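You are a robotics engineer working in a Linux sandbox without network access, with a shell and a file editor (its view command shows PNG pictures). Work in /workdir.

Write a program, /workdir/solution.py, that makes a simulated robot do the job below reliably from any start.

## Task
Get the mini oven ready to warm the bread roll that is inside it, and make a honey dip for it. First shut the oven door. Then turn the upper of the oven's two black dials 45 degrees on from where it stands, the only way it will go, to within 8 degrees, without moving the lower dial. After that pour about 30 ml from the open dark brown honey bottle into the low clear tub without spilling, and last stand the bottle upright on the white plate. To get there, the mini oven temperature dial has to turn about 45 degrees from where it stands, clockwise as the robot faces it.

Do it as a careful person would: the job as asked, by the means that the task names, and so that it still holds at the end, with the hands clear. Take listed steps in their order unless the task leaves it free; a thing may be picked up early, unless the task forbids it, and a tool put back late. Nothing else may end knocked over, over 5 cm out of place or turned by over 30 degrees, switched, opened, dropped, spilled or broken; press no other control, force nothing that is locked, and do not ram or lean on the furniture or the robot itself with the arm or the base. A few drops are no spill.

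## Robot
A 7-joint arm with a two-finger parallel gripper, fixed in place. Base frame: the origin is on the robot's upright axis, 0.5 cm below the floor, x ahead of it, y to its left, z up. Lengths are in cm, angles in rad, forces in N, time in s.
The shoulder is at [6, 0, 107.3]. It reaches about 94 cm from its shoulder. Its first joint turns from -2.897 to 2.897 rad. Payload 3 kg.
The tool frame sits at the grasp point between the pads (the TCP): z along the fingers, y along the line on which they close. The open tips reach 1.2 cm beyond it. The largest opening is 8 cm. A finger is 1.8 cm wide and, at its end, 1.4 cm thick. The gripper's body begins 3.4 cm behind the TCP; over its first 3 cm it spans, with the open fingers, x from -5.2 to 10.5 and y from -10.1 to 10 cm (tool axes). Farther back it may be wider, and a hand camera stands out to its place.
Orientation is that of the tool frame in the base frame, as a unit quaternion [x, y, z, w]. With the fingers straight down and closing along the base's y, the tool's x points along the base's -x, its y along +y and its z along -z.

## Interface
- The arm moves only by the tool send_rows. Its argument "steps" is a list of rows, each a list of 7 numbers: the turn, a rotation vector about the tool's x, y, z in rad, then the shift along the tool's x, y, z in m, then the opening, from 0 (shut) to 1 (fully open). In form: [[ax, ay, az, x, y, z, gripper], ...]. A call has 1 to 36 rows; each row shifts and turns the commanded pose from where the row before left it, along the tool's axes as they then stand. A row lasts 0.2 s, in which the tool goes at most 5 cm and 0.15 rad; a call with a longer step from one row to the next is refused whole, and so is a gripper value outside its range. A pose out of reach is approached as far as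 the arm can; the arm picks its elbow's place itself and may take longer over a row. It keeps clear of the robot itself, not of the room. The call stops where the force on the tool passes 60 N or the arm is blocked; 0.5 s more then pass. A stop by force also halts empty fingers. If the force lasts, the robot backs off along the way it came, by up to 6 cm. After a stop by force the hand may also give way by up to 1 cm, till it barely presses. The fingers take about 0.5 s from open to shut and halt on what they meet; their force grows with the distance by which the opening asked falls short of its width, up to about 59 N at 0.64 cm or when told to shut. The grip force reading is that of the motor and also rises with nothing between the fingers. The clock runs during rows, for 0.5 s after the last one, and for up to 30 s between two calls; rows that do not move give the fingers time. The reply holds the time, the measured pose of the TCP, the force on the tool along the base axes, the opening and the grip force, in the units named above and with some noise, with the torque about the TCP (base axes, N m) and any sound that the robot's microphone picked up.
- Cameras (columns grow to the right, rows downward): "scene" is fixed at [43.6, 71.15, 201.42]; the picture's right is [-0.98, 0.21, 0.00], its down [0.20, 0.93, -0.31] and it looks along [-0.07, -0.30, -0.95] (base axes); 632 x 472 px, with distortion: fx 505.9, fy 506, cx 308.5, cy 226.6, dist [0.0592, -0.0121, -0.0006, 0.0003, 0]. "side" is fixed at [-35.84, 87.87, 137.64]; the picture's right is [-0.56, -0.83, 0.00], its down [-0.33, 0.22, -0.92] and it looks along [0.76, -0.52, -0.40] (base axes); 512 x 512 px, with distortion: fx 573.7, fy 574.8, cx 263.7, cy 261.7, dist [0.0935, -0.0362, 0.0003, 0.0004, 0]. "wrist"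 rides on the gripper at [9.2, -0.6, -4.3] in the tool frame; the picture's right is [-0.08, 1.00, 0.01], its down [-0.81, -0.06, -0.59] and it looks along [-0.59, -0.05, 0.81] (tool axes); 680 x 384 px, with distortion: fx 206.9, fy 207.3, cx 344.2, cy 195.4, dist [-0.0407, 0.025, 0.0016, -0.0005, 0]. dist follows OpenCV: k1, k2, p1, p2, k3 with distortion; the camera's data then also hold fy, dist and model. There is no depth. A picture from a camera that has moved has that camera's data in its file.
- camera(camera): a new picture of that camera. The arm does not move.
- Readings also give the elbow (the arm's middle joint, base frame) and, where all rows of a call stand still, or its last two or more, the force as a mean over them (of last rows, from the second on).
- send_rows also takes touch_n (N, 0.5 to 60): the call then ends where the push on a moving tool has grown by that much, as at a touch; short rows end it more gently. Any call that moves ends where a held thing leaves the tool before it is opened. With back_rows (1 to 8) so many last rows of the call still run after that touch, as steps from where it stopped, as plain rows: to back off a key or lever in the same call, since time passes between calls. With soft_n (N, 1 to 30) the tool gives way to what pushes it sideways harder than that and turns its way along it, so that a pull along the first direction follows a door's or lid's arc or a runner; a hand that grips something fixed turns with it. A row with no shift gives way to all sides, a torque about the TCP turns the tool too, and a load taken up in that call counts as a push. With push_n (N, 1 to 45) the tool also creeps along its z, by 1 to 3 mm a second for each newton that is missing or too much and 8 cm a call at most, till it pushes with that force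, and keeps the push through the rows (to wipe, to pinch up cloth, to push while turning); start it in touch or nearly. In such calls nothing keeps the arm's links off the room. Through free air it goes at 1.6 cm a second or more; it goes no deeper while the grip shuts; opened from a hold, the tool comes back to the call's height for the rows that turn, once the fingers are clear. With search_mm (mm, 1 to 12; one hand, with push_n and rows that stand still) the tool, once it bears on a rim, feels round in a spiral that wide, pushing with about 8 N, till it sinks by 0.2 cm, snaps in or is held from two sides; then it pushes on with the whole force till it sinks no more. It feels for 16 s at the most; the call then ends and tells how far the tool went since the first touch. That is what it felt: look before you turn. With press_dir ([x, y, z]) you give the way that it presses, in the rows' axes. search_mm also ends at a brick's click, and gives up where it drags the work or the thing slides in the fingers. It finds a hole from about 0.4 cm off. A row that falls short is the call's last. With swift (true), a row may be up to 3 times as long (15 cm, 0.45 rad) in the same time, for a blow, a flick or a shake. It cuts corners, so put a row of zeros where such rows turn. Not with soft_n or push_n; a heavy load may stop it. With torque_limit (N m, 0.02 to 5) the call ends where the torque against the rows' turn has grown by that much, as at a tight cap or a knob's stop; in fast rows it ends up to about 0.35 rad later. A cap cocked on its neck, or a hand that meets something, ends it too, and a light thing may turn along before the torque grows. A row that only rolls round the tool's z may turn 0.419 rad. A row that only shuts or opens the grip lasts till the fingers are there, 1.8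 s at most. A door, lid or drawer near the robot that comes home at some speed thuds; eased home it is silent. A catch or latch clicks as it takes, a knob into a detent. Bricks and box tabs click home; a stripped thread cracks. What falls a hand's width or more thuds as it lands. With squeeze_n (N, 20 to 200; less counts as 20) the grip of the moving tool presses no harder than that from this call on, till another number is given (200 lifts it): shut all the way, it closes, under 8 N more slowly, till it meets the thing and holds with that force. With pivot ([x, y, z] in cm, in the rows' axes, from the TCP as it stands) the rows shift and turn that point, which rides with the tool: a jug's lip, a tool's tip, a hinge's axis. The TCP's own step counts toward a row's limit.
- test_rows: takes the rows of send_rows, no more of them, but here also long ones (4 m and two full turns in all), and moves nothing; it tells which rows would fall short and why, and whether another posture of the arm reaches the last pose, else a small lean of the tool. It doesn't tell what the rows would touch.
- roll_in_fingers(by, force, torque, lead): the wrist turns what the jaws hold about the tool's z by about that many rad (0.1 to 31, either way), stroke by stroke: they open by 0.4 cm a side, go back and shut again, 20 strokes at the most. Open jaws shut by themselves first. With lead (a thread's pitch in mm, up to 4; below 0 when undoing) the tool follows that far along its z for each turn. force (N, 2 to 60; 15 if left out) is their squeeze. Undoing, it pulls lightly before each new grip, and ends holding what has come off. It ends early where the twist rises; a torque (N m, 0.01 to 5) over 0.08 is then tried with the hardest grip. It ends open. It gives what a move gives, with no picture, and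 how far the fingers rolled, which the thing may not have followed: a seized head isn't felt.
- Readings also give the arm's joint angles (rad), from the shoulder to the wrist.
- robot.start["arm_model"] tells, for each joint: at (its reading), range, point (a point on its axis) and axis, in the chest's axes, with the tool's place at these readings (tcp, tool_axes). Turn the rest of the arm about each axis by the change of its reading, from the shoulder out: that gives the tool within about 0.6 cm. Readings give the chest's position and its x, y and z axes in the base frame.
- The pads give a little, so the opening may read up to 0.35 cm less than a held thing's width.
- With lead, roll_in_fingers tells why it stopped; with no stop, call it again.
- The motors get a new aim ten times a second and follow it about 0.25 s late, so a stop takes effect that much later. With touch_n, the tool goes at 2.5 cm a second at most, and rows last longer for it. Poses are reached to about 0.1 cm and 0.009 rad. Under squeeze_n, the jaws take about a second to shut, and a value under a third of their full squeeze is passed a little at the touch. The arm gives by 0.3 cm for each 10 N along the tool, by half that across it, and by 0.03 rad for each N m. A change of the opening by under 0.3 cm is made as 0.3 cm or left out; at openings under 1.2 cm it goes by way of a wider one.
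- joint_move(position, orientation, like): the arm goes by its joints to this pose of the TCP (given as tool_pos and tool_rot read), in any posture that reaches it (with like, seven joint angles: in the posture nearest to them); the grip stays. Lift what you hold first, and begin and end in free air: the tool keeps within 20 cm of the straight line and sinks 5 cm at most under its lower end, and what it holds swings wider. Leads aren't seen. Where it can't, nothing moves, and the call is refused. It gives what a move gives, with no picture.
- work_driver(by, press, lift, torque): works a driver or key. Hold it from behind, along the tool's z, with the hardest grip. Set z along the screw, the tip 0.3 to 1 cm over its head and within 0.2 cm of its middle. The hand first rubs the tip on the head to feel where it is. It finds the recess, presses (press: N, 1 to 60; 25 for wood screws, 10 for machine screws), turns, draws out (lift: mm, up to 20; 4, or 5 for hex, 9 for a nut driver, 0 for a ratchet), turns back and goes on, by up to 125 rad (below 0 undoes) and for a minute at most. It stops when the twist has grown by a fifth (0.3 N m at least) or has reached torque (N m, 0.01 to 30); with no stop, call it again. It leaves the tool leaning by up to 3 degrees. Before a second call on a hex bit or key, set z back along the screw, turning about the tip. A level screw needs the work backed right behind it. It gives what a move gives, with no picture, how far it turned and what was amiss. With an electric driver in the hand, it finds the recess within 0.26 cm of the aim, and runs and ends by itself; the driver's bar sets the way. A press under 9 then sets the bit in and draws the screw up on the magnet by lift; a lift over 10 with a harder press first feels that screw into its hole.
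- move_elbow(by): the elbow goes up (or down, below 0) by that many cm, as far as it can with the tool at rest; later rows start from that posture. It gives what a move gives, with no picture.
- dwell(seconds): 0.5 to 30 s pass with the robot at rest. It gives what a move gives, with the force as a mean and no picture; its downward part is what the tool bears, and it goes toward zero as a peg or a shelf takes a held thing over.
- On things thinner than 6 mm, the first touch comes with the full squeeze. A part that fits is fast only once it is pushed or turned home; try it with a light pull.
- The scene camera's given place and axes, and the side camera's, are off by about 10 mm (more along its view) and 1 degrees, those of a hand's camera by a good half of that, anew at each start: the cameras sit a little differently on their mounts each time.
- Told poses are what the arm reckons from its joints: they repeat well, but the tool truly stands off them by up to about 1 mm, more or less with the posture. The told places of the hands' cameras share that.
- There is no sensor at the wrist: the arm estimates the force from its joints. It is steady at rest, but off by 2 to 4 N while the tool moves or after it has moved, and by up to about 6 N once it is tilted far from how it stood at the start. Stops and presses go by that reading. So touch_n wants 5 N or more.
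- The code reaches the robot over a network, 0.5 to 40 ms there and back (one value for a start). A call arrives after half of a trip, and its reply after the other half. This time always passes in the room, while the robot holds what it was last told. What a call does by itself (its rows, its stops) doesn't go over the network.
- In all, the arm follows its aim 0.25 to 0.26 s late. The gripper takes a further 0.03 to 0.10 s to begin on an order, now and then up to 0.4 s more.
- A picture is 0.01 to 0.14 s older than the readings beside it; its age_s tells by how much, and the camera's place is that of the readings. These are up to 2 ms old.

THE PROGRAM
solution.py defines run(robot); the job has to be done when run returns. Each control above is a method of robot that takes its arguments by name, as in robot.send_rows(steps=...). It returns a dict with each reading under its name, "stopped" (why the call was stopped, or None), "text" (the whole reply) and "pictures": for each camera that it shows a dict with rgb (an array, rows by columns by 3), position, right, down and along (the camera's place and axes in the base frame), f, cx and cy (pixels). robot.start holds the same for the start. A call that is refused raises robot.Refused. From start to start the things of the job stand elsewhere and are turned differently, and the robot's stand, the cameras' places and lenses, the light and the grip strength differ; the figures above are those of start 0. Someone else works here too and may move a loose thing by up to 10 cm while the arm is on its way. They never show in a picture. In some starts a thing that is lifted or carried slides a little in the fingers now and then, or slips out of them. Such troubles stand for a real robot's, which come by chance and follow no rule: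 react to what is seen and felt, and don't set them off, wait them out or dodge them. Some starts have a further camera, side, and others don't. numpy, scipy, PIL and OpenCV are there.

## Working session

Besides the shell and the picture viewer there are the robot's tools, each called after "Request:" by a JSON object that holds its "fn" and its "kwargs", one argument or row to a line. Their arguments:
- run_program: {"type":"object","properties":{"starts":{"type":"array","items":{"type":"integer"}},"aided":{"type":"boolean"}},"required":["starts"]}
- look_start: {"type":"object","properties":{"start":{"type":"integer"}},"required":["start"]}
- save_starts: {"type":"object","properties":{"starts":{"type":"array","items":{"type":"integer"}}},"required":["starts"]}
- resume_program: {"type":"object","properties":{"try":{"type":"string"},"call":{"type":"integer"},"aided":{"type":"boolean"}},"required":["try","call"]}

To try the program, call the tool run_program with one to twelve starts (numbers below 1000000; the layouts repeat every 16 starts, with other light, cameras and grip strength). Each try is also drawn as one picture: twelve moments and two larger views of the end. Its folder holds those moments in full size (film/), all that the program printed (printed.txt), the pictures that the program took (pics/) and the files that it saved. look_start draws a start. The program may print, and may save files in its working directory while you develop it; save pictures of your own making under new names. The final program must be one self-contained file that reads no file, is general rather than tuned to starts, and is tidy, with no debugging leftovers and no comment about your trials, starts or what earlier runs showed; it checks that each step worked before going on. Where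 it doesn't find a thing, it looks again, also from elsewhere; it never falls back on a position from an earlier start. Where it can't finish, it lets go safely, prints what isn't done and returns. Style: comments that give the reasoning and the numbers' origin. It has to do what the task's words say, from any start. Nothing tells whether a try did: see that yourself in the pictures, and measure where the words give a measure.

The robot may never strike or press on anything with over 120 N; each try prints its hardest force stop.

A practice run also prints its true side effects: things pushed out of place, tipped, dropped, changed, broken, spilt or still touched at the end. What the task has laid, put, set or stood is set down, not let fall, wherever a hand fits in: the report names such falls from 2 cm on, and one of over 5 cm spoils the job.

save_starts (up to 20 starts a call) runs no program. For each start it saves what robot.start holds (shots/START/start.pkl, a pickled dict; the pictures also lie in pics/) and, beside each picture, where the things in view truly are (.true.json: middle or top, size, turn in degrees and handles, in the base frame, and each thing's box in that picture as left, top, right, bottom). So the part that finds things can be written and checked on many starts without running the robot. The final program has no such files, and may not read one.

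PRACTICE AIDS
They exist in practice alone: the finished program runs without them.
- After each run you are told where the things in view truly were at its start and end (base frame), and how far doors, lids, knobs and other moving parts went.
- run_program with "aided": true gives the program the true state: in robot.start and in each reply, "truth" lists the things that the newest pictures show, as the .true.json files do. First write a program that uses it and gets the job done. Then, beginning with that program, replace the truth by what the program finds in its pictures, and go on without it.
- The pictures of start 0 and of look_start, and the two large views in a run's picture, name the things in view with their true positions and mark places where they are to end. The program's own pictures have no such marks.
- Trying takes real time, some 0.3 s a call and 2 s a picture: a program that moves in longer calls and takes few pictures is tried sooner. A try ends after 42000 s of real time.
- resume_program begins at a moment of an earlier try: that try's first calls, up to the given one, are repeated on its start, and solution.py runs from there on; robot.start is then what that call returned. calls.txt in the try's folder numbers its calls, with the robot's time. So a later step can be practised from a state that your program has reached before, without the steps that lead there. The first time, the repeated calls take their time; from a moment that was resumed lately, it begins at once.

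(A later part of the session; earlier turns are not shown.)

Request:
{"fn": "run_program", "kwargs": {
  "starts": [416,417,418,419,422,423,426,430,319],
  "aided": true
}}

```text
start 416: the program ran to its end; ended at 249 s after 149 calls; force stops 0; side effects: none; picture: runs/030_start416/film.png
truly, at the start (base frame, cm): mini oven door middle [15.4, 68.9, 88.3], turned to 88.0 degrees (shut 0.0, open 88.0); mini oven temperature dial middle [39.1, 60.8, 105.3], turned to -0.0 degrees (shut 0.0, open 270.0); honey bottle middle [38.0, 50.1, 94.7], turned 160.0 degrees; portion tub middle [48.5, 38.9, 92.7], turned -37.0 degrees; side plate middle [76.9, 29.2, 90.7], turned 52.0 degrees
truly, at the end (base frame, cm): mini oven door middle [24.1, 77.7, 100.3], turned to -0.0 degrees (shut 0.0, open 88.0); mini oven temperature dial middle [39.1, 60.8, 105.3], turned to -0.0 degrees (shut 0.0, open 270.0); honey bottle middle [19.6, 67.6, 94.7], turned -179.0 degrees; portion tub middle [48.5, 38.9, 92.7], turned -37.0 degrees; side plate middle [76.9, 29.2, 90.7], turned 52.0 degrees; toaster browning dial middle [61.6, 42.6, 93.6], turned to 100.0 degrees (shut 0.0, open 250.0); toaster cancel button middle [57.6, 47.1, 93.6], slid to -0.0 (shut 0.0, open 0.2); toaster lever middle [67.7, 53.1, 102.6], slid to -0.0 (shut 0.0, open 7.8); toaster middle [70.1, 55.5, 99.4], turned -45.0 degrees; mini oven timer dial middle [39.1, 60.8, 95.2], turned to -0.0 degrees (shut 0.0, open 270.0)
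truly, parts that move: mini oven door turns from 0 (shut) to 88 (open) degrees: 88 at the start, -0 to 88 on the way, -0 at the end; mini oven temperature dial turns from 0 (shut) to 270 (open) degrees: -0 at the start, -0 to -0 on the way, -0 at the end; mini oven timer dial turns from 0 (shut) to 270 (open) degrees: -0 at the start, -0 to -0 on the way, -0 at the end; toaster cancel button slides from 0 (shut) to 2 (open) mm: -0 at the start, -0 to -0 on the way, -0 at the end; toaster browning dial turns from 0 (shut) to 250 (open) degrees: 100 at the start, 100 to 100 on the way, 100 at the end; toaster lever slides from 0 (shut) to 78 (open) mm: -0 at the start, -0 to -0 on the way, -0 at the end; left base unit door turns from 0 (shut) to 108 (open) degrees: 0 at the start, 0 to 0 on the way, 0 at the end
ml 27.6 81.9:0.2 83.1:2.1 84.0:6.1 84.9:10.6 85.0:15.3 85.7:20.3 85.7:28.5
Done, with about 28 ml of honey in the tub.

start 417: the program ran to its end; ended at 233 s after 133 calls; force stops 0; side effects: none; picture: runs/030_start417/film.png
truly, at the start (base frame, cm): mini oven door middle [23.7, 62.8, 92.3], turned to 88.0 degrees (shut 0.0, open 88.0); mini oven temperature dial middle [45.7, 52.1, 108.9], turned to -0.0 degrees (shut 0.0, open 270.0); honey bottle middle [43.3, 39.2, 98.5], turned 57.0 degrees; portion tub middle [53.3, 28.5, 90.4], turned 34.0 degrees; side plate middle [76.5, 13.7, 88.3], turned 119.0 degrees
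truly, at the end (base frame, cm): mini oven door middle [33.2, 70.3, 104.0], turned to -0.0 degrees (shut 0.0, open 88.0); mini oven temperature dial middle [45.7, 52.1, 108.9], turned to -0.0 degrees (shut 0.0, open 270.0); honey bottle middle [27.9, 61.1, 98.5], turned 84.0 degrees; portion tub middle [53.3, 28.5, 90.4], turned 34.0 degrees; side plate middle [76.5, 13.7, 88.3], turned 119.0 degrees; toaster browning dial middle [66.0, 31.1, 91.3], turned to 100.0 degrees (shut 0.0, open 250.0); toaster cancel button middle [62.4, 36.3, 91.3], slid to -0.0 (shut 0.0, open 0.2); toaster lever middle [73.2, 40.7, 100.3], slid to -0.0 (shut 0.0, open 7.8); toaster middle [75.8, 42.8, 97.1], turned -52.0 degrees; mini oven timer dial middle [45.7, 52.1, 99.1], turned to -0.0 degrees (shut 0.0, open 270.0); kitchen timer dial middle [92.3, 23.7, 92.3], turned to 0.0 degrees (shut 0.0, open 355.0); kitchen timer middle [92.3, 23.7, 89.1], turned -45.0 degrees
truly, parts that move: mini oven door turns from 0 (shut) to 88 (open) degrees: 88 at the start, -0 to 88 on the way, -0 at the end; mini oven temperature dial turns from 0 (shut) to 270 (open) degrees: -0 at the start, -0 to -0 on the way, -0 at the end; mini oven timer dial turns from 0 (shut) to 270 (open) degrees: -0 at the start, -0 to -0 on the way, -0 at the end; toaster browning dial turns from 0 (shut) to 250 (open) degrees: 100 at the start, 100 to 100 on the way, 100 at the end; toaster lever slides from 0 (shut) to 78 (open) mm: -0 at the start, -0 to -0 on the way, -0 at the end; toaster cancel button slides from 0 (shut) to 2 (open) mm: -0 at the start, -0 to -0 on the way, -0 at the end; left base unit door turns from 0 (shut) to 108 (open) degrees: 0 at the start, 0 to 0 on the way, 0 at the end; kitchen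 timer dial turns from 0 (shut) to 355 (open) degrees: 0 at the start, 0 to 0 on the way, 0 at the end
ml 28.6 76.0:0.5 77.0:2.2 77.9:4.4 78.4:10.8 78.9:16.9 79.5:21.4 80.1:30.5
Done, with about 29 ml of honey in the tub.

start 418: the program ran to its end; ended at 237 s after 134 calls; force stops 0; side effects: none; picture: runs/030_start418/film.png
truly, at the start (base frame, cm): mini oven door middle [7.6, 62.2, 86.0], turned to 88.0 degrees (shut 0.0, open 88.0); mini oven temperature dial middle [31.5, 57.0, 102.6], turned to -0.0 degrees (shut 0.0, open 270.0); honey bottle middle [31.8, 51.4, 92.2], turned -167.0 degrees; portion tub middle [54.5, 36.4, 90.3], turned -119.0 degrees; side plate middle [71.2, 29.8, 88.3], turned -150.0 degrees; toaster lever middle [60.2, 52.9, 100.9], slid to -0.0 (shut 0.0, open 8.2); toaster browning dial middle [56.1, 43.0, 91.4], turned to 100.0 degrees (shut 0.0, open 250.0); toaster cancel button middle [51.9, 46.7, 91.4], slid to -0.0 (shut 0.0, open 0.2); toaster middle [62.0, 55.2, 97.6], turned -38.0 degrees; mini oven timer dial middle [31.5, 57.0, 92.7], turned to -0.0 degrees (shut 0.0, open 270.0)
truly, at the end (base frame, cm): mini oven door middle [15.1, 71.7, 97.7], turned to -0.0 degrees (shut 0.0, open 88.0); mini oven temperature dial middle [31.5, 57.0, 102.6], turned to -0.0 degrees (shut 0.0, open 270.0); honey bottle middle [11.8, 61.6, 92.2], turned -152.0 degrees; portion tub middle [54.5, 36.4, 90.3], turned -119.0 degrees; side plate middle [71.2, 29.8, 88.3], turned -150.0 degrees; toaster browning dial middle [56.1, 43.0, 91.4], turned to 100.0 degrees (shut 0.0, open 250.0); toaster cancel button middle [51.9, 46.7, 91.4], slid to -0.0 (shut 0.0, open 0.2); toaster lever middle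 [60.2, 52.9, 100.9], slid to -0.0 (shut 0.0, open 8.2); toaster middle [62.0, 55.2, 97.6], turned -38.0 degrees; kitchen timer dial middle [81.6, 47.4, 92.1], turned to 0.0 degrees (shut 0.0, open 355.0); slice of bread middle [87.7, 13.4, 88.6]; side plate middle [87.7, 13.3, 88.3], turned 142.0 degrees; kitchen timer middle [81.6, 47.4, 89.0], turned 10.0 degrees; mini oven timer dial middle [31.5, 57.0, 92.7], turned to -0.0 degrees (shut 0.0, open 270.0)
truly, parts that move: mini oven door turns from 0 (shut) to 88 (open) degrees: 88 at the start, -0 to 88 on the way, -0 at the end; mini oven temperature dial turns from 0 (shut) to 270 (open) degrees: -0 at the start, -0 to -0 on the way, -0 at the end; toaster lever slides from 0 (shut) to 82 (open) mm: -0 at the start, -0 to -0 on the way, -0 at the end; toaster browning dial turns from 0 (shut) to 250 (open) degrees: 100 at the start, 100 to 100 on the way, 100 at the end; toaster cancel button slides from 0 (shut) to 2 (open) mm: -0 at the start, -0 to -0 on the way, -0 at the end; mini oven timer dial turns from 0 (shut) to 270 (open) degrees: -0 at the start, -0 to -0 on the way, -0 at the end; kitchen timer dial turns from 0 (shut) to 355 (open) degrees: 0 at the start, 0 to 0 on the way, 0 at the end; left base unit door turns from 0 (shut) to 108 (open) degrees: 0 at the start, 0 to 0 on the way, 0 at the end
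ml 30.6 76.2:1.5 76.8:4.2 77.6:7.2 77.8:13.4 78.4:18.1 78.6:23.3 79.5:33.1
Done, with about 31 ml of honey in the tub.

start 419: the program ran to its end; ended at 259 s after 153 calls; force stops 0; side effects: none; picture: runs/030_start419/film.png
truly, at the start (base frame, cm): mini oven door middle [57.8, 34.2, 86.6], turned to 88.0 degrees (shut 0.0, open 88.0); mini oven temperature dial middle [69.6, 12.8, 103.3], turned to 0.0 degrees (shut 0.0, open 270.0); honey bottle middle [64.8, 4.7, 92.9], turned -140.0 degrees; portion tub middle [62.2, -11.1, 91.0], turned -86.0 degrees; side plate middle [72.3, -33.1, 89.0], turned 81.0 degrees; mini oven timer dial middle [69.6, 12.8, 93.4], turned to -0.0 degrees (shut 0.0, open 270.0); toaster browning dial middle [73.8, -15.3, 91.6], turned to 100.0 degrees (shut 0.0, open 250.0)
truly, at the end (base frame, cm): mini oven door middle [69.9, 34.9, 98.4], turned to -0.0 degrees (shut 0.0, open 88.0); mini oven temperature dial middle [69.6, 12.8, 103.3], turned to 0.0 degrees (shut 0.0, open 270.0); honey bottle middle [60.0, 30.6, 92.9], turned -125.0 degrees; portion tub middle [62.2, -11.1, 91.0], turned -86.0 degrees; side plate middle [72.3, -33.1, 89.0], turned 81.0 degrees; toaster browning dial middle [73.8, -15.3, 91.6], turned to 100.0 degrees (shut 0.0, open 250.0); toaster cancel button middle [73.8, -9.1, 91.6], slid to -0.0 (shut 0.0, open 0.2); toaster lever middle [85.1, -11.6, 100.2], slid to -0.0 (shut 0.0, open 7.4); toaster middle [88.4, -11.4, 97.2], turned -87.0 degrees; mini oven timer dial middle [69.6, 12.8, 93.4], turned to -0.0 degrees (shut 0.0, open 270.0); chocolate thins box middle [94.7, -27.4, 98.5], turned 169.0 degrees
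truly, parts that move: mini oven door turns from 0 (shut) to 88 (open) degrees: 88 at the start, -0 to 88 on the way, -0 at the end; mini oven temperature dial turns from 0 (shut) to 270 (open) degrees: 0 at the start, 0 to 0 on the way, 0 at the end; mini oven timer dial turns from 0 (shut) to 270 (open) degrees: -0 at the start, -0 to -0 on the way, -0 at the end; toaster browning dial turns from 0 (shut) to 250 (open) degrees: 100 at the start, 100 to 100 on the way, 100 at the end; toaster lever slides from 0 (shut) to 74 (open) mm: -0 at the start, -0 to -0 on the way, -0 at the end; toaster cancel button slides from 0 (shut) to 2 (open) mm: -0 at the start, -0 to -0 on the way, -0 at the end; left base unit door turns from 0 (shut) to 108 (open) degrees: 0 at the start, 0 to 0 on the way, 0 at the end
ml 30.6 81.9:0.1 83.4:1.4 84.1:4.8 84.5:10.6 85.3:14.9 85.8:25.8 86.3:27.3 86.8:28.1
Done, with about 31 ml of honey in the tub.

start 422: the program ran to its end; ended at 355 s after 208 calls; force stops 0; side effects: none; picture: runs/030_start422/film.png
truly, at the start (base frame, cm): mini oven door middle [7.6, 71.2, 82.5], turned to 88.0 degrees (shut 0.0, open 88.0); mini oven temperature dial middle [30.8, 65.6, 98.7], turned to 0.0 degrees (shut 0.0, open 270.0); honey bottle middle [28.0, 61.0, 88.5], turned -88.0 degrees; portion tub middle [46.4, 43.4, 86.7], turned 57.0 degrees; side plate middle [70.0, 42.1, 84.7], turned -150.0 degrees; mini oven timer dial middle [30.8, 65.6, 89.0], turned to -0.0 degrees (shut 0.0, open 270.0)
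truly, at the end (base frame, cm): mini oven door middle [15.1, 80.3, 93.9], turned to -0.0 degrees (shut 0.0, open 88.0); mini oven temperature dial middle [30.8, 65.6, 98.7], turned to 0.0 degrees (shut 0.0, open 270.0); honey bottle middle [11.6, 70.1, 88.5], turned -80.0 degrees; portion tub middle [46.4, 43.4, 86.7], turned 57.0 degrees; side plate middle [70.0, 42.1, 84.7], turned -150.0 degrees; toaster browning dial middle [55.2, 50.3, 87.3], turned to 100.0 degrees (shut 0.0, open 250.0); toaster cancel button middle [50.9, 54.3, 87.3], slid to -0.0 (shut 0.0, open 0.2); toaster lever middle [60.0, 60.8, 95.4], slid to -0.0 (shut 0.0, open 7.0); toaster middle [62.0, 63.2, 92.5], turned -39.0 degrees; mini oven timer dial middle [30.8, 65.6, 89.0], turned to -0.0 degrees (shut 0.0, open 270.0)
truly, parts that move: mini oven door turns from 0 (shut) to 88 (open) degrees: 88 at the start, -0 to 88 on the way, -0 at the end; mini oven temperature dial turns from 0 (shut) to 270 (open) degrees: 0 at the start, 0 to 0 on the way, 0 at the end; mini oven timer dial turns from 0 (shut) to 270 (open) degrees: -0 at the start, -0 to -0 on the way, -0 at the end; toaster browning dial turns from 0 (shut) to 250 (open) degrees: 100 at the start, 100 to 100 on the way, 100 at the end; toaster cancel button slides from 0 (shut) to 2 (open) mm: -0 at the start, -0 to -0 on the way, -0 at the end; toaster lever slides from 0 (shut) to 70 (open) mm: -0 at the start, -0 to -0 on the way, -0 at the end; left base unit door turns from 0 (shut) to 108 (open) degrees: 0 at the start, 0 to 0 on the way, 0 at the end; kitchen timer dial turns from 0 (shut) to 355 (open) degrees: 0 at the start, 0 to 0 on the way, 0 at the end
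SLIP 82.0 stopped in row 5: the held thing left the tool; the commanded pose is now the measured one 0.0 [ 10.18 -11.37   0.11]
ml 28.6 80.3:0.1 81.5:1.0 82.8:3.4 83.6:7.5 84.0:10.5 84.1:14.9 85.1:21.4 85.4:29.9
Done, with about 29 ml of honey in the tub.

start 423: the program ran to its end; ended at 243 s after 134 calls; force stops 0; side effects: none; picture: runs/030_start423/film.png
truly, at the start (base frame, cm): mini oven door middle [34.1, 64.7, 88.7], turned to 88.0 degrees (shut 0.0, open 88.0); mini oven temperature dial middle [45.3, 42.1, 105.8], turned to 0.0 degrees (shut 0.0, open 270.0); honey bottle middle [49.9, 33.9, 95.1], turned 27.0 degrees; portion tub middle [37.6, 14.1, 93.2], turned 91.0 degrees; side plate middle [48.2, -6.8, 91.1], turned -79.0 degrees; toaster lever middle [60.2, 16.3, 104.2], slid to -0.0 (shut 0.0, open 8.5); mini oven timer dial middle [45.3, 42.1, 95.7], turned to -0.0 degrees (shut 0.0, open 270.0); toaster cancel button middle [49.1, 19.3, 94.3], slid to -0.0 (shut 0.0, open 0.2); toaster browning dial middle [48.8, 13.1, 94.3], turned to 100.0 degrees (shut 0.0, open 250.0); toaster middle [63.4, 16.3, 100.7], turned -90.0 degrees
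truly, at the end (base frame, cm): mini oven door middle [46.6, 64.8, 100.8], turned to -0.0 degrees (shut 0.0, open 88.0); mini oven temperature dial middle [45.3, 42.1, 105.8], turned to 0.0 degrees (shut 0.0, open 270.0); honey bottle middle [36.5, 60.7, 95.1], turned 23.0 degrees; portion tub middle [37.6, 14.1, 93.2], turned 91.0 degrees; side plate middle [48.2, -6.8, 91.1], turned -79.0 degrees; mini oven timer dial middle [45.3, 42.1, 95.7], turned to -0.0 degrees (shut 0.0, open 270.0)
truly, parts that move: mini oven door turns from 0 (shut) to 88 (open) degrees: 88 at the start, -0 to 88 on the way, -0 at the end; mini oven temperature dial turns from 0 (shut) to 270 (open) degrees: 0 at the start, 0 to 0 on the way, 0 at the end; toaster lever slides from 0 (shut) to 85 (open) mm: -0 at the start, -0 to -0 on the way, -0 at the end; mini oven timer dial turns from 0 (shut) to 270 (open) degrees: -0 at the start, -0 to -0 on the way, -0 at the end; toaster cancel button slides from 0 (shut) to 2 (open) mm: -0 at the start, -0 to -0 on the way, -0 at the end; toaster browning dial turns from 0 (shut) to 250 (open) degrees: 100 at the start, 100 to 100 on the way, 100 at the end; left base unit door turns from 0 (shut) to 108 (open) degrees: 0 at the start, 0 to 0 on the way, 0 at the end
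ml 27.8 75.9:0.4 76.6:1.9 77.6:4.0 78.9:9.9 79.1:14.6 79.8:21.3 80.0:27.8
Done, with about 28 ml of honey in the tub.

start 426: the program ran to its end; ended at 271 s after 155 calls; force stops 0; side effects: none; picture: runs/030_start426/film.png
truly, at the start (base frame, cm): mini oven door middle [18.5, 64.6, 87.1], turned to 88.0 degrees (shut 0.0, open 88.0); mini oven temperature dial middle [40.4, 54.6, 103.5], turned to 0.0 degrees (shut 0.0, open 270.0); honey bottle middle [35.1, 50.8, 93.3], turned 63.0 degrees; portion tub middle [47.1, 34.2, 89.2], turned -30.0 degrees; side plate middle [68.1, 13.4, 87.2], turned 46.0 degrees; mini oven timer dial middle [40.4, 54.6, 93.8], turned to -0.0 degrees (shut 0.0, open 270.0)
truly, at the end (base frame, cm): mini oven door middle [27.6, 72.2, 98.7], turned to -0.0 degrees (shut 0.0, open 88.0); mini oven temperature dial middle [40.4, 54.6, 103.5], turned to 0.0 degrees (shut 0.0, open 270.0); honey bottle middle [22.6, 63.1, 93.3], turned 66.0 degrees; portion tub middle [47.1, 34.2, 89.2], turned -30.0 degrees; side plate middle [68.1, 13.4, 87.2], turned 46.0 degrees; toaster browning dial middle [60.9, 35.6, 89.8], turned to 100.0 degrees (shut 0.0, open 250.0); toaster cancel button middle [57.3, 40.4, 89.8], slid to -0.0 (shut 0.0, open 0.2); toaster lever middle [67.1, 44.6, 98.1], slid to -0.0 (shut 0.0, open 7.2); mini oven timer dial middle [40.4, 54.6, 93.8], turned to -0.0 degrees (shut 0.0, open 270.0); toaster middle [69.4, 46.5, 95.2], turned -50.0 degrees; kitchen timer dial middle [87.3, 35.3, 90.8], turned to 0.0 degrees (shut 0.0, open 355.0)
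truly, parts that move: mini oven door turns from 0 (shut) to 88 (open) degrees: 88 at the start, -0 to 88 on the way, -0 at the end; mini oven temperature dial turns from 0 (shut) to 270 (open) degrees: 0 at the start, 0 to 0 on the way, 0 at the end; mini oven timer dial turns from 0 (shut) to 270 (open) degrees: -0 at the start, -0 to -0 on the way, -0 at the end; toaster browning dial turns from 0 (shut) to 250 (open) degrees: 100 at the start, 100 to 100 on the way, 100 at the end; toaster cancel button slides from 0 (shut) to 2 (open) mm: -0 at the start, -0 to -0 on the way, -0 at the end; toaster lever slides from 0 (shut) to 72 (open) mm: -0 at the start, -0 to -0 on the way, -0 at the end; kitchen timer dial turns from 0 (shut) to 355 (open) degrees: 0 at the start, 0 to 0 on the way, 0 at the end; left base unit door turns from 0 (shut) to 108 (open) degrees: 0 at the start, 0 to 0 on the way, 0 at the end
SLIP 89.5 stopped in row 5: the held thing left the tool; the commanded pose is now the measured one 0.0 [  8.74 -11.49   0.05]
ml 32.7 77.3:1.4 77.9:1.6 79.1:7.4 79.6:12.2 80.1:18.3 80.6:36.3 80.8:35.7
Done, with about 33 ml of honey in the tub.

start 430: the program ran to its end; ended at 253 s after 144 calls; force stops 0; side effects: none; picture: runs/030_start430/film.png
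truly, at the start (base frame, cm): mini oven door middle [16.0, 67.7, 84.9], turned to 88.0 degrees (shut 0.0, open 88.0); mini oven temperature dial middle [38.9, 60.8, 101.2], turned to -0.0 degrees (shut 0.0, open 270.0); honey bottle middle [42.6, 53.5, 91.0], turned 55.0 degrees; portion tub middle [52.2, 39.4, 89.1], turned 33.0 degrees; side plate middle [67.7, 24.6, 87.1], turned 60.0 degrees
truly, at the end (base frame, cm): mini oven door middle [24.0, 76.4, 96.4], turned to -0.0 degrees (shut 0.0, open 88.0); mini oven temperature dial middle [38.9, 60.8, 101.2], turned to -0.0 degrees (shut 0.0, open 270.0); honey bottle middle [20.1, 66.9, 91.0], turned 73.0 degrees; portion tub middle [52.2, 39.4, 89.1], turned 33.0 degrees; side plate middle [67.7, 24.6, 87.1], turned 60.0 degrees; toaster browning dial middle [61.4, 44.2, 90.1], turned to 100.0 degrees (shut 0.0, open 250.0); toaster cancel button middle [57.2, 48.7, 90.1], slid to -0.0 (shut 0.0, open 0.2); toaster lever middle [66.5, 54.3, 99.3], slid to -0.0 (shut 0.0, open 7.9); toaster middle [68.6, 56.6, 96.1], turned -43.0 degrees; mini oven timer dial middle [38.9, 60.8, 91.5], turned to -0.0 degrees (shut 0.0, open 270.0); jar lid middle [93.8, 36.8, 100.6], turned 3.0 degrees
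truly, parts that move: mini oven door turns from 0 (shut) to 88 (open) degrees: 88 at the start, 0 to 88 on the way, -0 at the end; mini oven temperature dial turns from 0 (shut) to 270 (open) degrees: -0 at the start, -0 to -0 on the way, -0 at the end; mini oven timer dial turns from 0 (shut) to 270 (open) degrees: -0 at the start, -0 to -0 on the way, -0 at the end; toaster browning dial turns from 0 (shut) to 250 (open) degrees: 100 at the start, 100 to 100 on the way, 100 at the end; toaster cancel button slides from 0 (shut) to 2 (open) mm: -0 at the start, -0 to -0 on the way, -0 at the end; toaster lever slides from 0 (shut) to 79 (open) mm: -0 at the start, -0 to -0 on the way, -0 at the end; left base unit door turns from 0 (shut) to 108 (open) degrees: 0 at the start, 0 to 0 on the way, 0 at the end
ml 28.7 78.9:0.7 79.9:2.6 80.5:8.0 81.1:8.3 81.8:16.6 82.2:26.3 82.8:28.7
Done, with about 29 ml of honey in the tub.

start 319: the program ran to its end; ended at 223 s after 138 calls; force stops 0; side effects: none; picture: runs/030_start319/film.png
truly, at the start (base frame, cm): mini oven door middle [24.1, 68.9, 92.1], turned to 88.0 degrees (shut 0.0, open 88.0); mini oven temperature dial middle [37.0, 48.5, 108.4], turned to -0.0 degrees (shut 0.0, open 270.0); honey bottle middle [39.9, 40.5, 98.2], turned 119.0 degrees; portion tub middle [34.5, 24.9, 88.9], turned 140.0 degrees; side plate middle [42.7, 2.6, 86.9], turned -175.0 degrees; toaster lever middle [53.8, 25.5, 98.1], slid to -0.0 (shut 0.0, open 7.3)
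truly, at the end (base frame, cm): mini oven door middle [36.0, 70.2, 103.6], turned to -0.0 degrees (shut 0.0, open 88.0); mini oven temperature dial middle [37.0, 48.5, 108.4], turned to -0.0 degrees (shut 0.0, open 270.0); honey bottle middle [26.7, 65.5, 98.2], turned 101.0 degrees; portion tub middle [34.5, 24.9, 88.9], turned 140.0 degrees; side plate middle [42.7, 2.6, 86.9], turned -175.0 degrees; mini oven timer dial middle [37.0, 48.5, 98.7], turned to -0.0 degrees (shut 0.0, open 270.0)
truly, parts that move: mini oven door turns from 0 (shut) to 88 (open) degrees: 88 at the start, -0 to 88 on the way, -0 at the end; mini oven temperature dial turns from 0 (shut) to 270 (open) degrees: -0 at the start, -0 to -0 on the way, -0 at the end; toaster lever slides from 0 (shut) to 73 (open) mm: -0 at the start, -0 to -0 on the way, -0 at the end; mini oven timer dial turns from 0 (shut) to 270 (open) degrees: -0 at the start, -0 to -0 on the way, -0 at the end; toaster cancel button slides from 0 (shut) to 2 (open) mm: -0 at the start, -0 to -0 on the way, -0 at the end; toaster browning dial turns from 0 (shut) to 250 (open) degrees: 100 at the start, 100 to 100 on the way, 100 at the end; kitchen timer dial turns from 0 (shut) to 355 (open) degrees: 0 at the start, 0 to 0 on the way, 0 at the end; left base unit door turns from 0 (shut) to 108 (open) degrees: 0 at the start, 0 to 0 on the way, 0 at the end
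ml 27.8 78.6:1.0 79.2:3.2 80.7:3.4 81.3:14.3 81.4:19.9 81.9:24.2 82.4:27.8
Done, with about 28 ml of honey in the tub.
```

```bash
cd /workdir && cat src/*.py > solution.py && awk 'length>120' solution.py | wc -l && wc -l solution.py && cp solution.py dev/final_031.py && ls runs | tail -25
```

```text
0
1552 solution.py
027_start409
027_start410
027_start411
027_start412
027_start413
027_start414
027_start415
029_start319
029_start404
029_start405
029_start408
029_start409
029_start411
029_start412
029_start413
029_start415
030_start319
030_start416
030_start417
030_start418
030_start419
030_start422
030_start423
030_start426
030_start430
```

```bash
cd /workdir && cat dev/lev3.py; echo ------; cat dev/lev4.py; echo -----; cat dev/lev2.py
```

```text
# lev3.py tagregex runs.. : level views, rectified on plane through the tub's axis (60 px/cm); ticks at 0,.5,1.. on side walls (green) and near wall (blue)
exec(open('/workdir/dev/off.py').read())
import re
def side_outline(k,p):
    o=p.eye(k);d=unit(level(o-k.tub));D=np.linalg.norm(level(o-k.tub));n=np.cross(UP,d);out=[]
    for s in(1,-1): out.append(lines([k.tub+h*k.scale*UP+r*k.scale*(r/D*d+s*np.sqrt(1-(r/D)**2)*n) for h,r in((0,3.8),(5.8,4.76))],EDGE,12))
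    R=ring(k.tub+6.0*k.scale*UP,np.eye(3),4.9*k.scale,EDGE,60);R[(R[:,:3]-k.tub)@d<1,6]=HIDDEN
    F=ring(k.tub,np.eye(3),3.8*k.scale,EDGE,40);F[(F[:,:3]-k.tub)@d<1,6]=HIDDEN
    return np.vstack(out+[R,F])
def rect(l,S=40,H=3.2):
    k=Kitchen(**l['k']);p=Pic(l);k.bottle=None
    fit(k,dict(tub=(.4,.4,.3)),[side_outline],[p],(5,4,3,2))
    o=p.eye(k);d=unit(level(o-k.tub));n=np.cross(UP,d);D=np.linalg.norm(level(o-k.tub))
    gx=np.arange(-4.6*S,4.6*S)/S;gz=H-np.arange((H+.9)*S)/S
    im=cv2.remap(pic(l['file'])['rgb'][...,::-1].copy(),p.project(k,k.tub+gx[None,:,None]*n+gz[:,None,None]*UP)[0].astype(np.float32),None,cv2.INTER_CUBIC)
    return im,k,D,o[2]-k.tub[2],gx,gz,d
if __name__=='__main__':
  ims=[];names=[];S=40;H=3.2 if '2' in sys.argv[1] else 2.0
  for run in sys.argv[2:]:
    for l in load(run):
      if re.match(sys.argv[1],l['tag']):
        im,k,D,e,gx,gz,d=rect(l,S,H)
        for h in np.arange(0,H-.4,.5):
            r=(3.72+.165*h)*k.scale;w=8 if h%1==0 else 4
            for x,z,c in((-r-.3,h,(0,200,0)),(r+.3,h,(0,200,0)),(0,e+(h-e)*D/(D-r),(255,200,0))):
                x,y=int((x+4.6)*S),int((H-z)*S);cv2.line(im,(x-w,y),(x+w,y),c)
        ims.append(im);names.append('%s %s e%.1f'%(run[9:],l['tag'][3:],e))
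  mont(ims,4,'viz/b.png',1,names)
------
# lev4.py runs.. : depth of the red band at the near wall in level views
__name__='x';exec(open('/workdir/dev/lev3.py').read())
for run in sys.argv[1:]:
    out=[]
    for l in load(run):
      if l['tag'].startswith('low'):
        im,k,D,e,gx,gz,d=rect(l,60,4.6);im=im.astype(float)+3;red=(im[...,2]-im[...,1])/(im[...,2]+im[...,1]);hs=[]
        for x0 in np.arange(-2.5,2.6,.5):
            pr=red[:,np.abs(gx-x0)<.25].mean(1);pr-=np.median(pr[-20:])*.5+np.median(pr[:10])*.5;m=np.flatnonzero(pr>0.42*np.median(pr[pr>pr.max()/2]));z=gz[m[[0,-1]]]
            r=(3.72+.165*np.clip(z,0,9))*k.scale;h=e+(z-e)*(D-np.sqrt(r*r-(x0*.8)**2))/D;hs.append(h)
        t,b=np.median(hs,0);h=t-b;out.append('%s: %.2f(%.2f) %.0fml'%(l['tag'][3:],h,b,np.pi*(3.72*k.scale+.0825*h)**2*h))
    print(run[9:],'s%.3f'%k.scale,' | '.join(out))
-----
# lev2.py run:x,y,z ... : wrist view of tub after the pour (unaided runs), ticks every 0.5 cm on near (blue) and far (green) wall
exec(open('/workdir/dev/off.py').read())
ims=[];names=[]
for a in sys.argv[1:]:
    run,c=a.split(':');n=int(run.split('start')[1]);arm,k,_=setup(n%16);c=np.array(eval(c));d=c-3*k.scale*UP-k.tub
    k.hinge=k.hinge+d;k.tub=k.tub+d;k.toaster=k.toaster+d;k.bottle=None
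    fs=sorted(glob.glob(f'runs/{run}/pics/*_wrist.png'));calls=open(f'runs/{run}/calls.txt').read().splitlines();last=max(int(l.split()[0]) for l in calls if 'dwell' in l)
    f=[f for f in fs if int(f.split('/')[-1][:3])>last][1];p=Picture('wrist',pic(f),arm);p.arm_balls=(np.zeros((1,1,3)),np.zeros(1))
    rim=lambda k,p:ring(k.tub+5.9*k.scale*UP,np.eye(3),4.85*k.scale,BRIGHT_LINE)
    find(k,'tub',rim,k.tub+grid(*[(-2,2,.4)]*3),.4,[p],dict(tub=(1,1,1)),0)
    n=350;o=p.eye(k);X=k.tub+2.5*UP;R=aim(X-o,np.cross(X-o,UP));g=np.linspace(-8,8,n)
    im=cv2.remap(pic(f)['rgb'][...,::-1].copy(),p.project(k,X+g[None,:,None]*R[:,0]+g[:,None,None]*R[:,1])[0].astype(np.float32),None,cv2.INTER_CUBIC)
    d=unit(level(o-X))
    for h in (0,.5,1,1.5,2):
        for sgn in (1,-1):
            c=(k.tub+(h*UP+sgn*d*(3.72+h*.165))*k.scale-o)@R;x,y=(c[:2]/c[2]*np.linalg.norm(X-o)+8)/16*(n-1);x+=sgn*10
            cv2.line(im,(int(x)-(9 if h%1==0 else 4),int(y)),(int(x)+(9 if h%1==0 else 4),int(y)),(255,0,0) if sgn>0 else (0,160,0))
    ims.append(im);names.append(run)
mont(ims,min(4,len(ims)),'viz/b.png',1,names)
```

```bash
cd /workdir && python3 dev/lev3.py low $(ls runs | grep ^030_) && python3 dev/lev4.py $(ls runs | grep ^030_)
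```

```text
319 s0.985 0: 0.71(0.17) 31ml | 0: 2.86(0.14) 137ml
416 s1.031 0: 0.70(0.12) 33ml | 0: 0.77(0.12) 37ml | 0: 0.58(0.15) 28ml
417 s0.999 0: 0.70(0.10) 31ml | 0: 0.81(3.05) 36ml | 0: 0.58(-0.03) 26ml
418 s1.005 0: 0.84(0.12) 38ml | 0: 0.65(0.17) 29ml | 0: 0.78(0.13) 36ml
419 s1.003 0: 0.71(0.11) 32ml | 0: 1.50(0.11) 70ml | 0: 0.66(0.19) 30ml
422 s0.978 0: 0.78(0.15) 34ml | 0: 0.83(0.10) 36ml | 0: 0.79(0.18) 34ml
423 s1.033 0: 0.75(0.14) 36ml | 0: 0.76(0.11) 36ml
426 s0.994 0: 0.55(0.16) 24ml | 0: 0.48(0.53) 21ml | 0: 0.53(0.23) 24ml
430 s0.986 0: 0.71(0.15) 31ml | 0: 0.53(0.16) 23ml | 0: 0.65(0.19) 28ml
```

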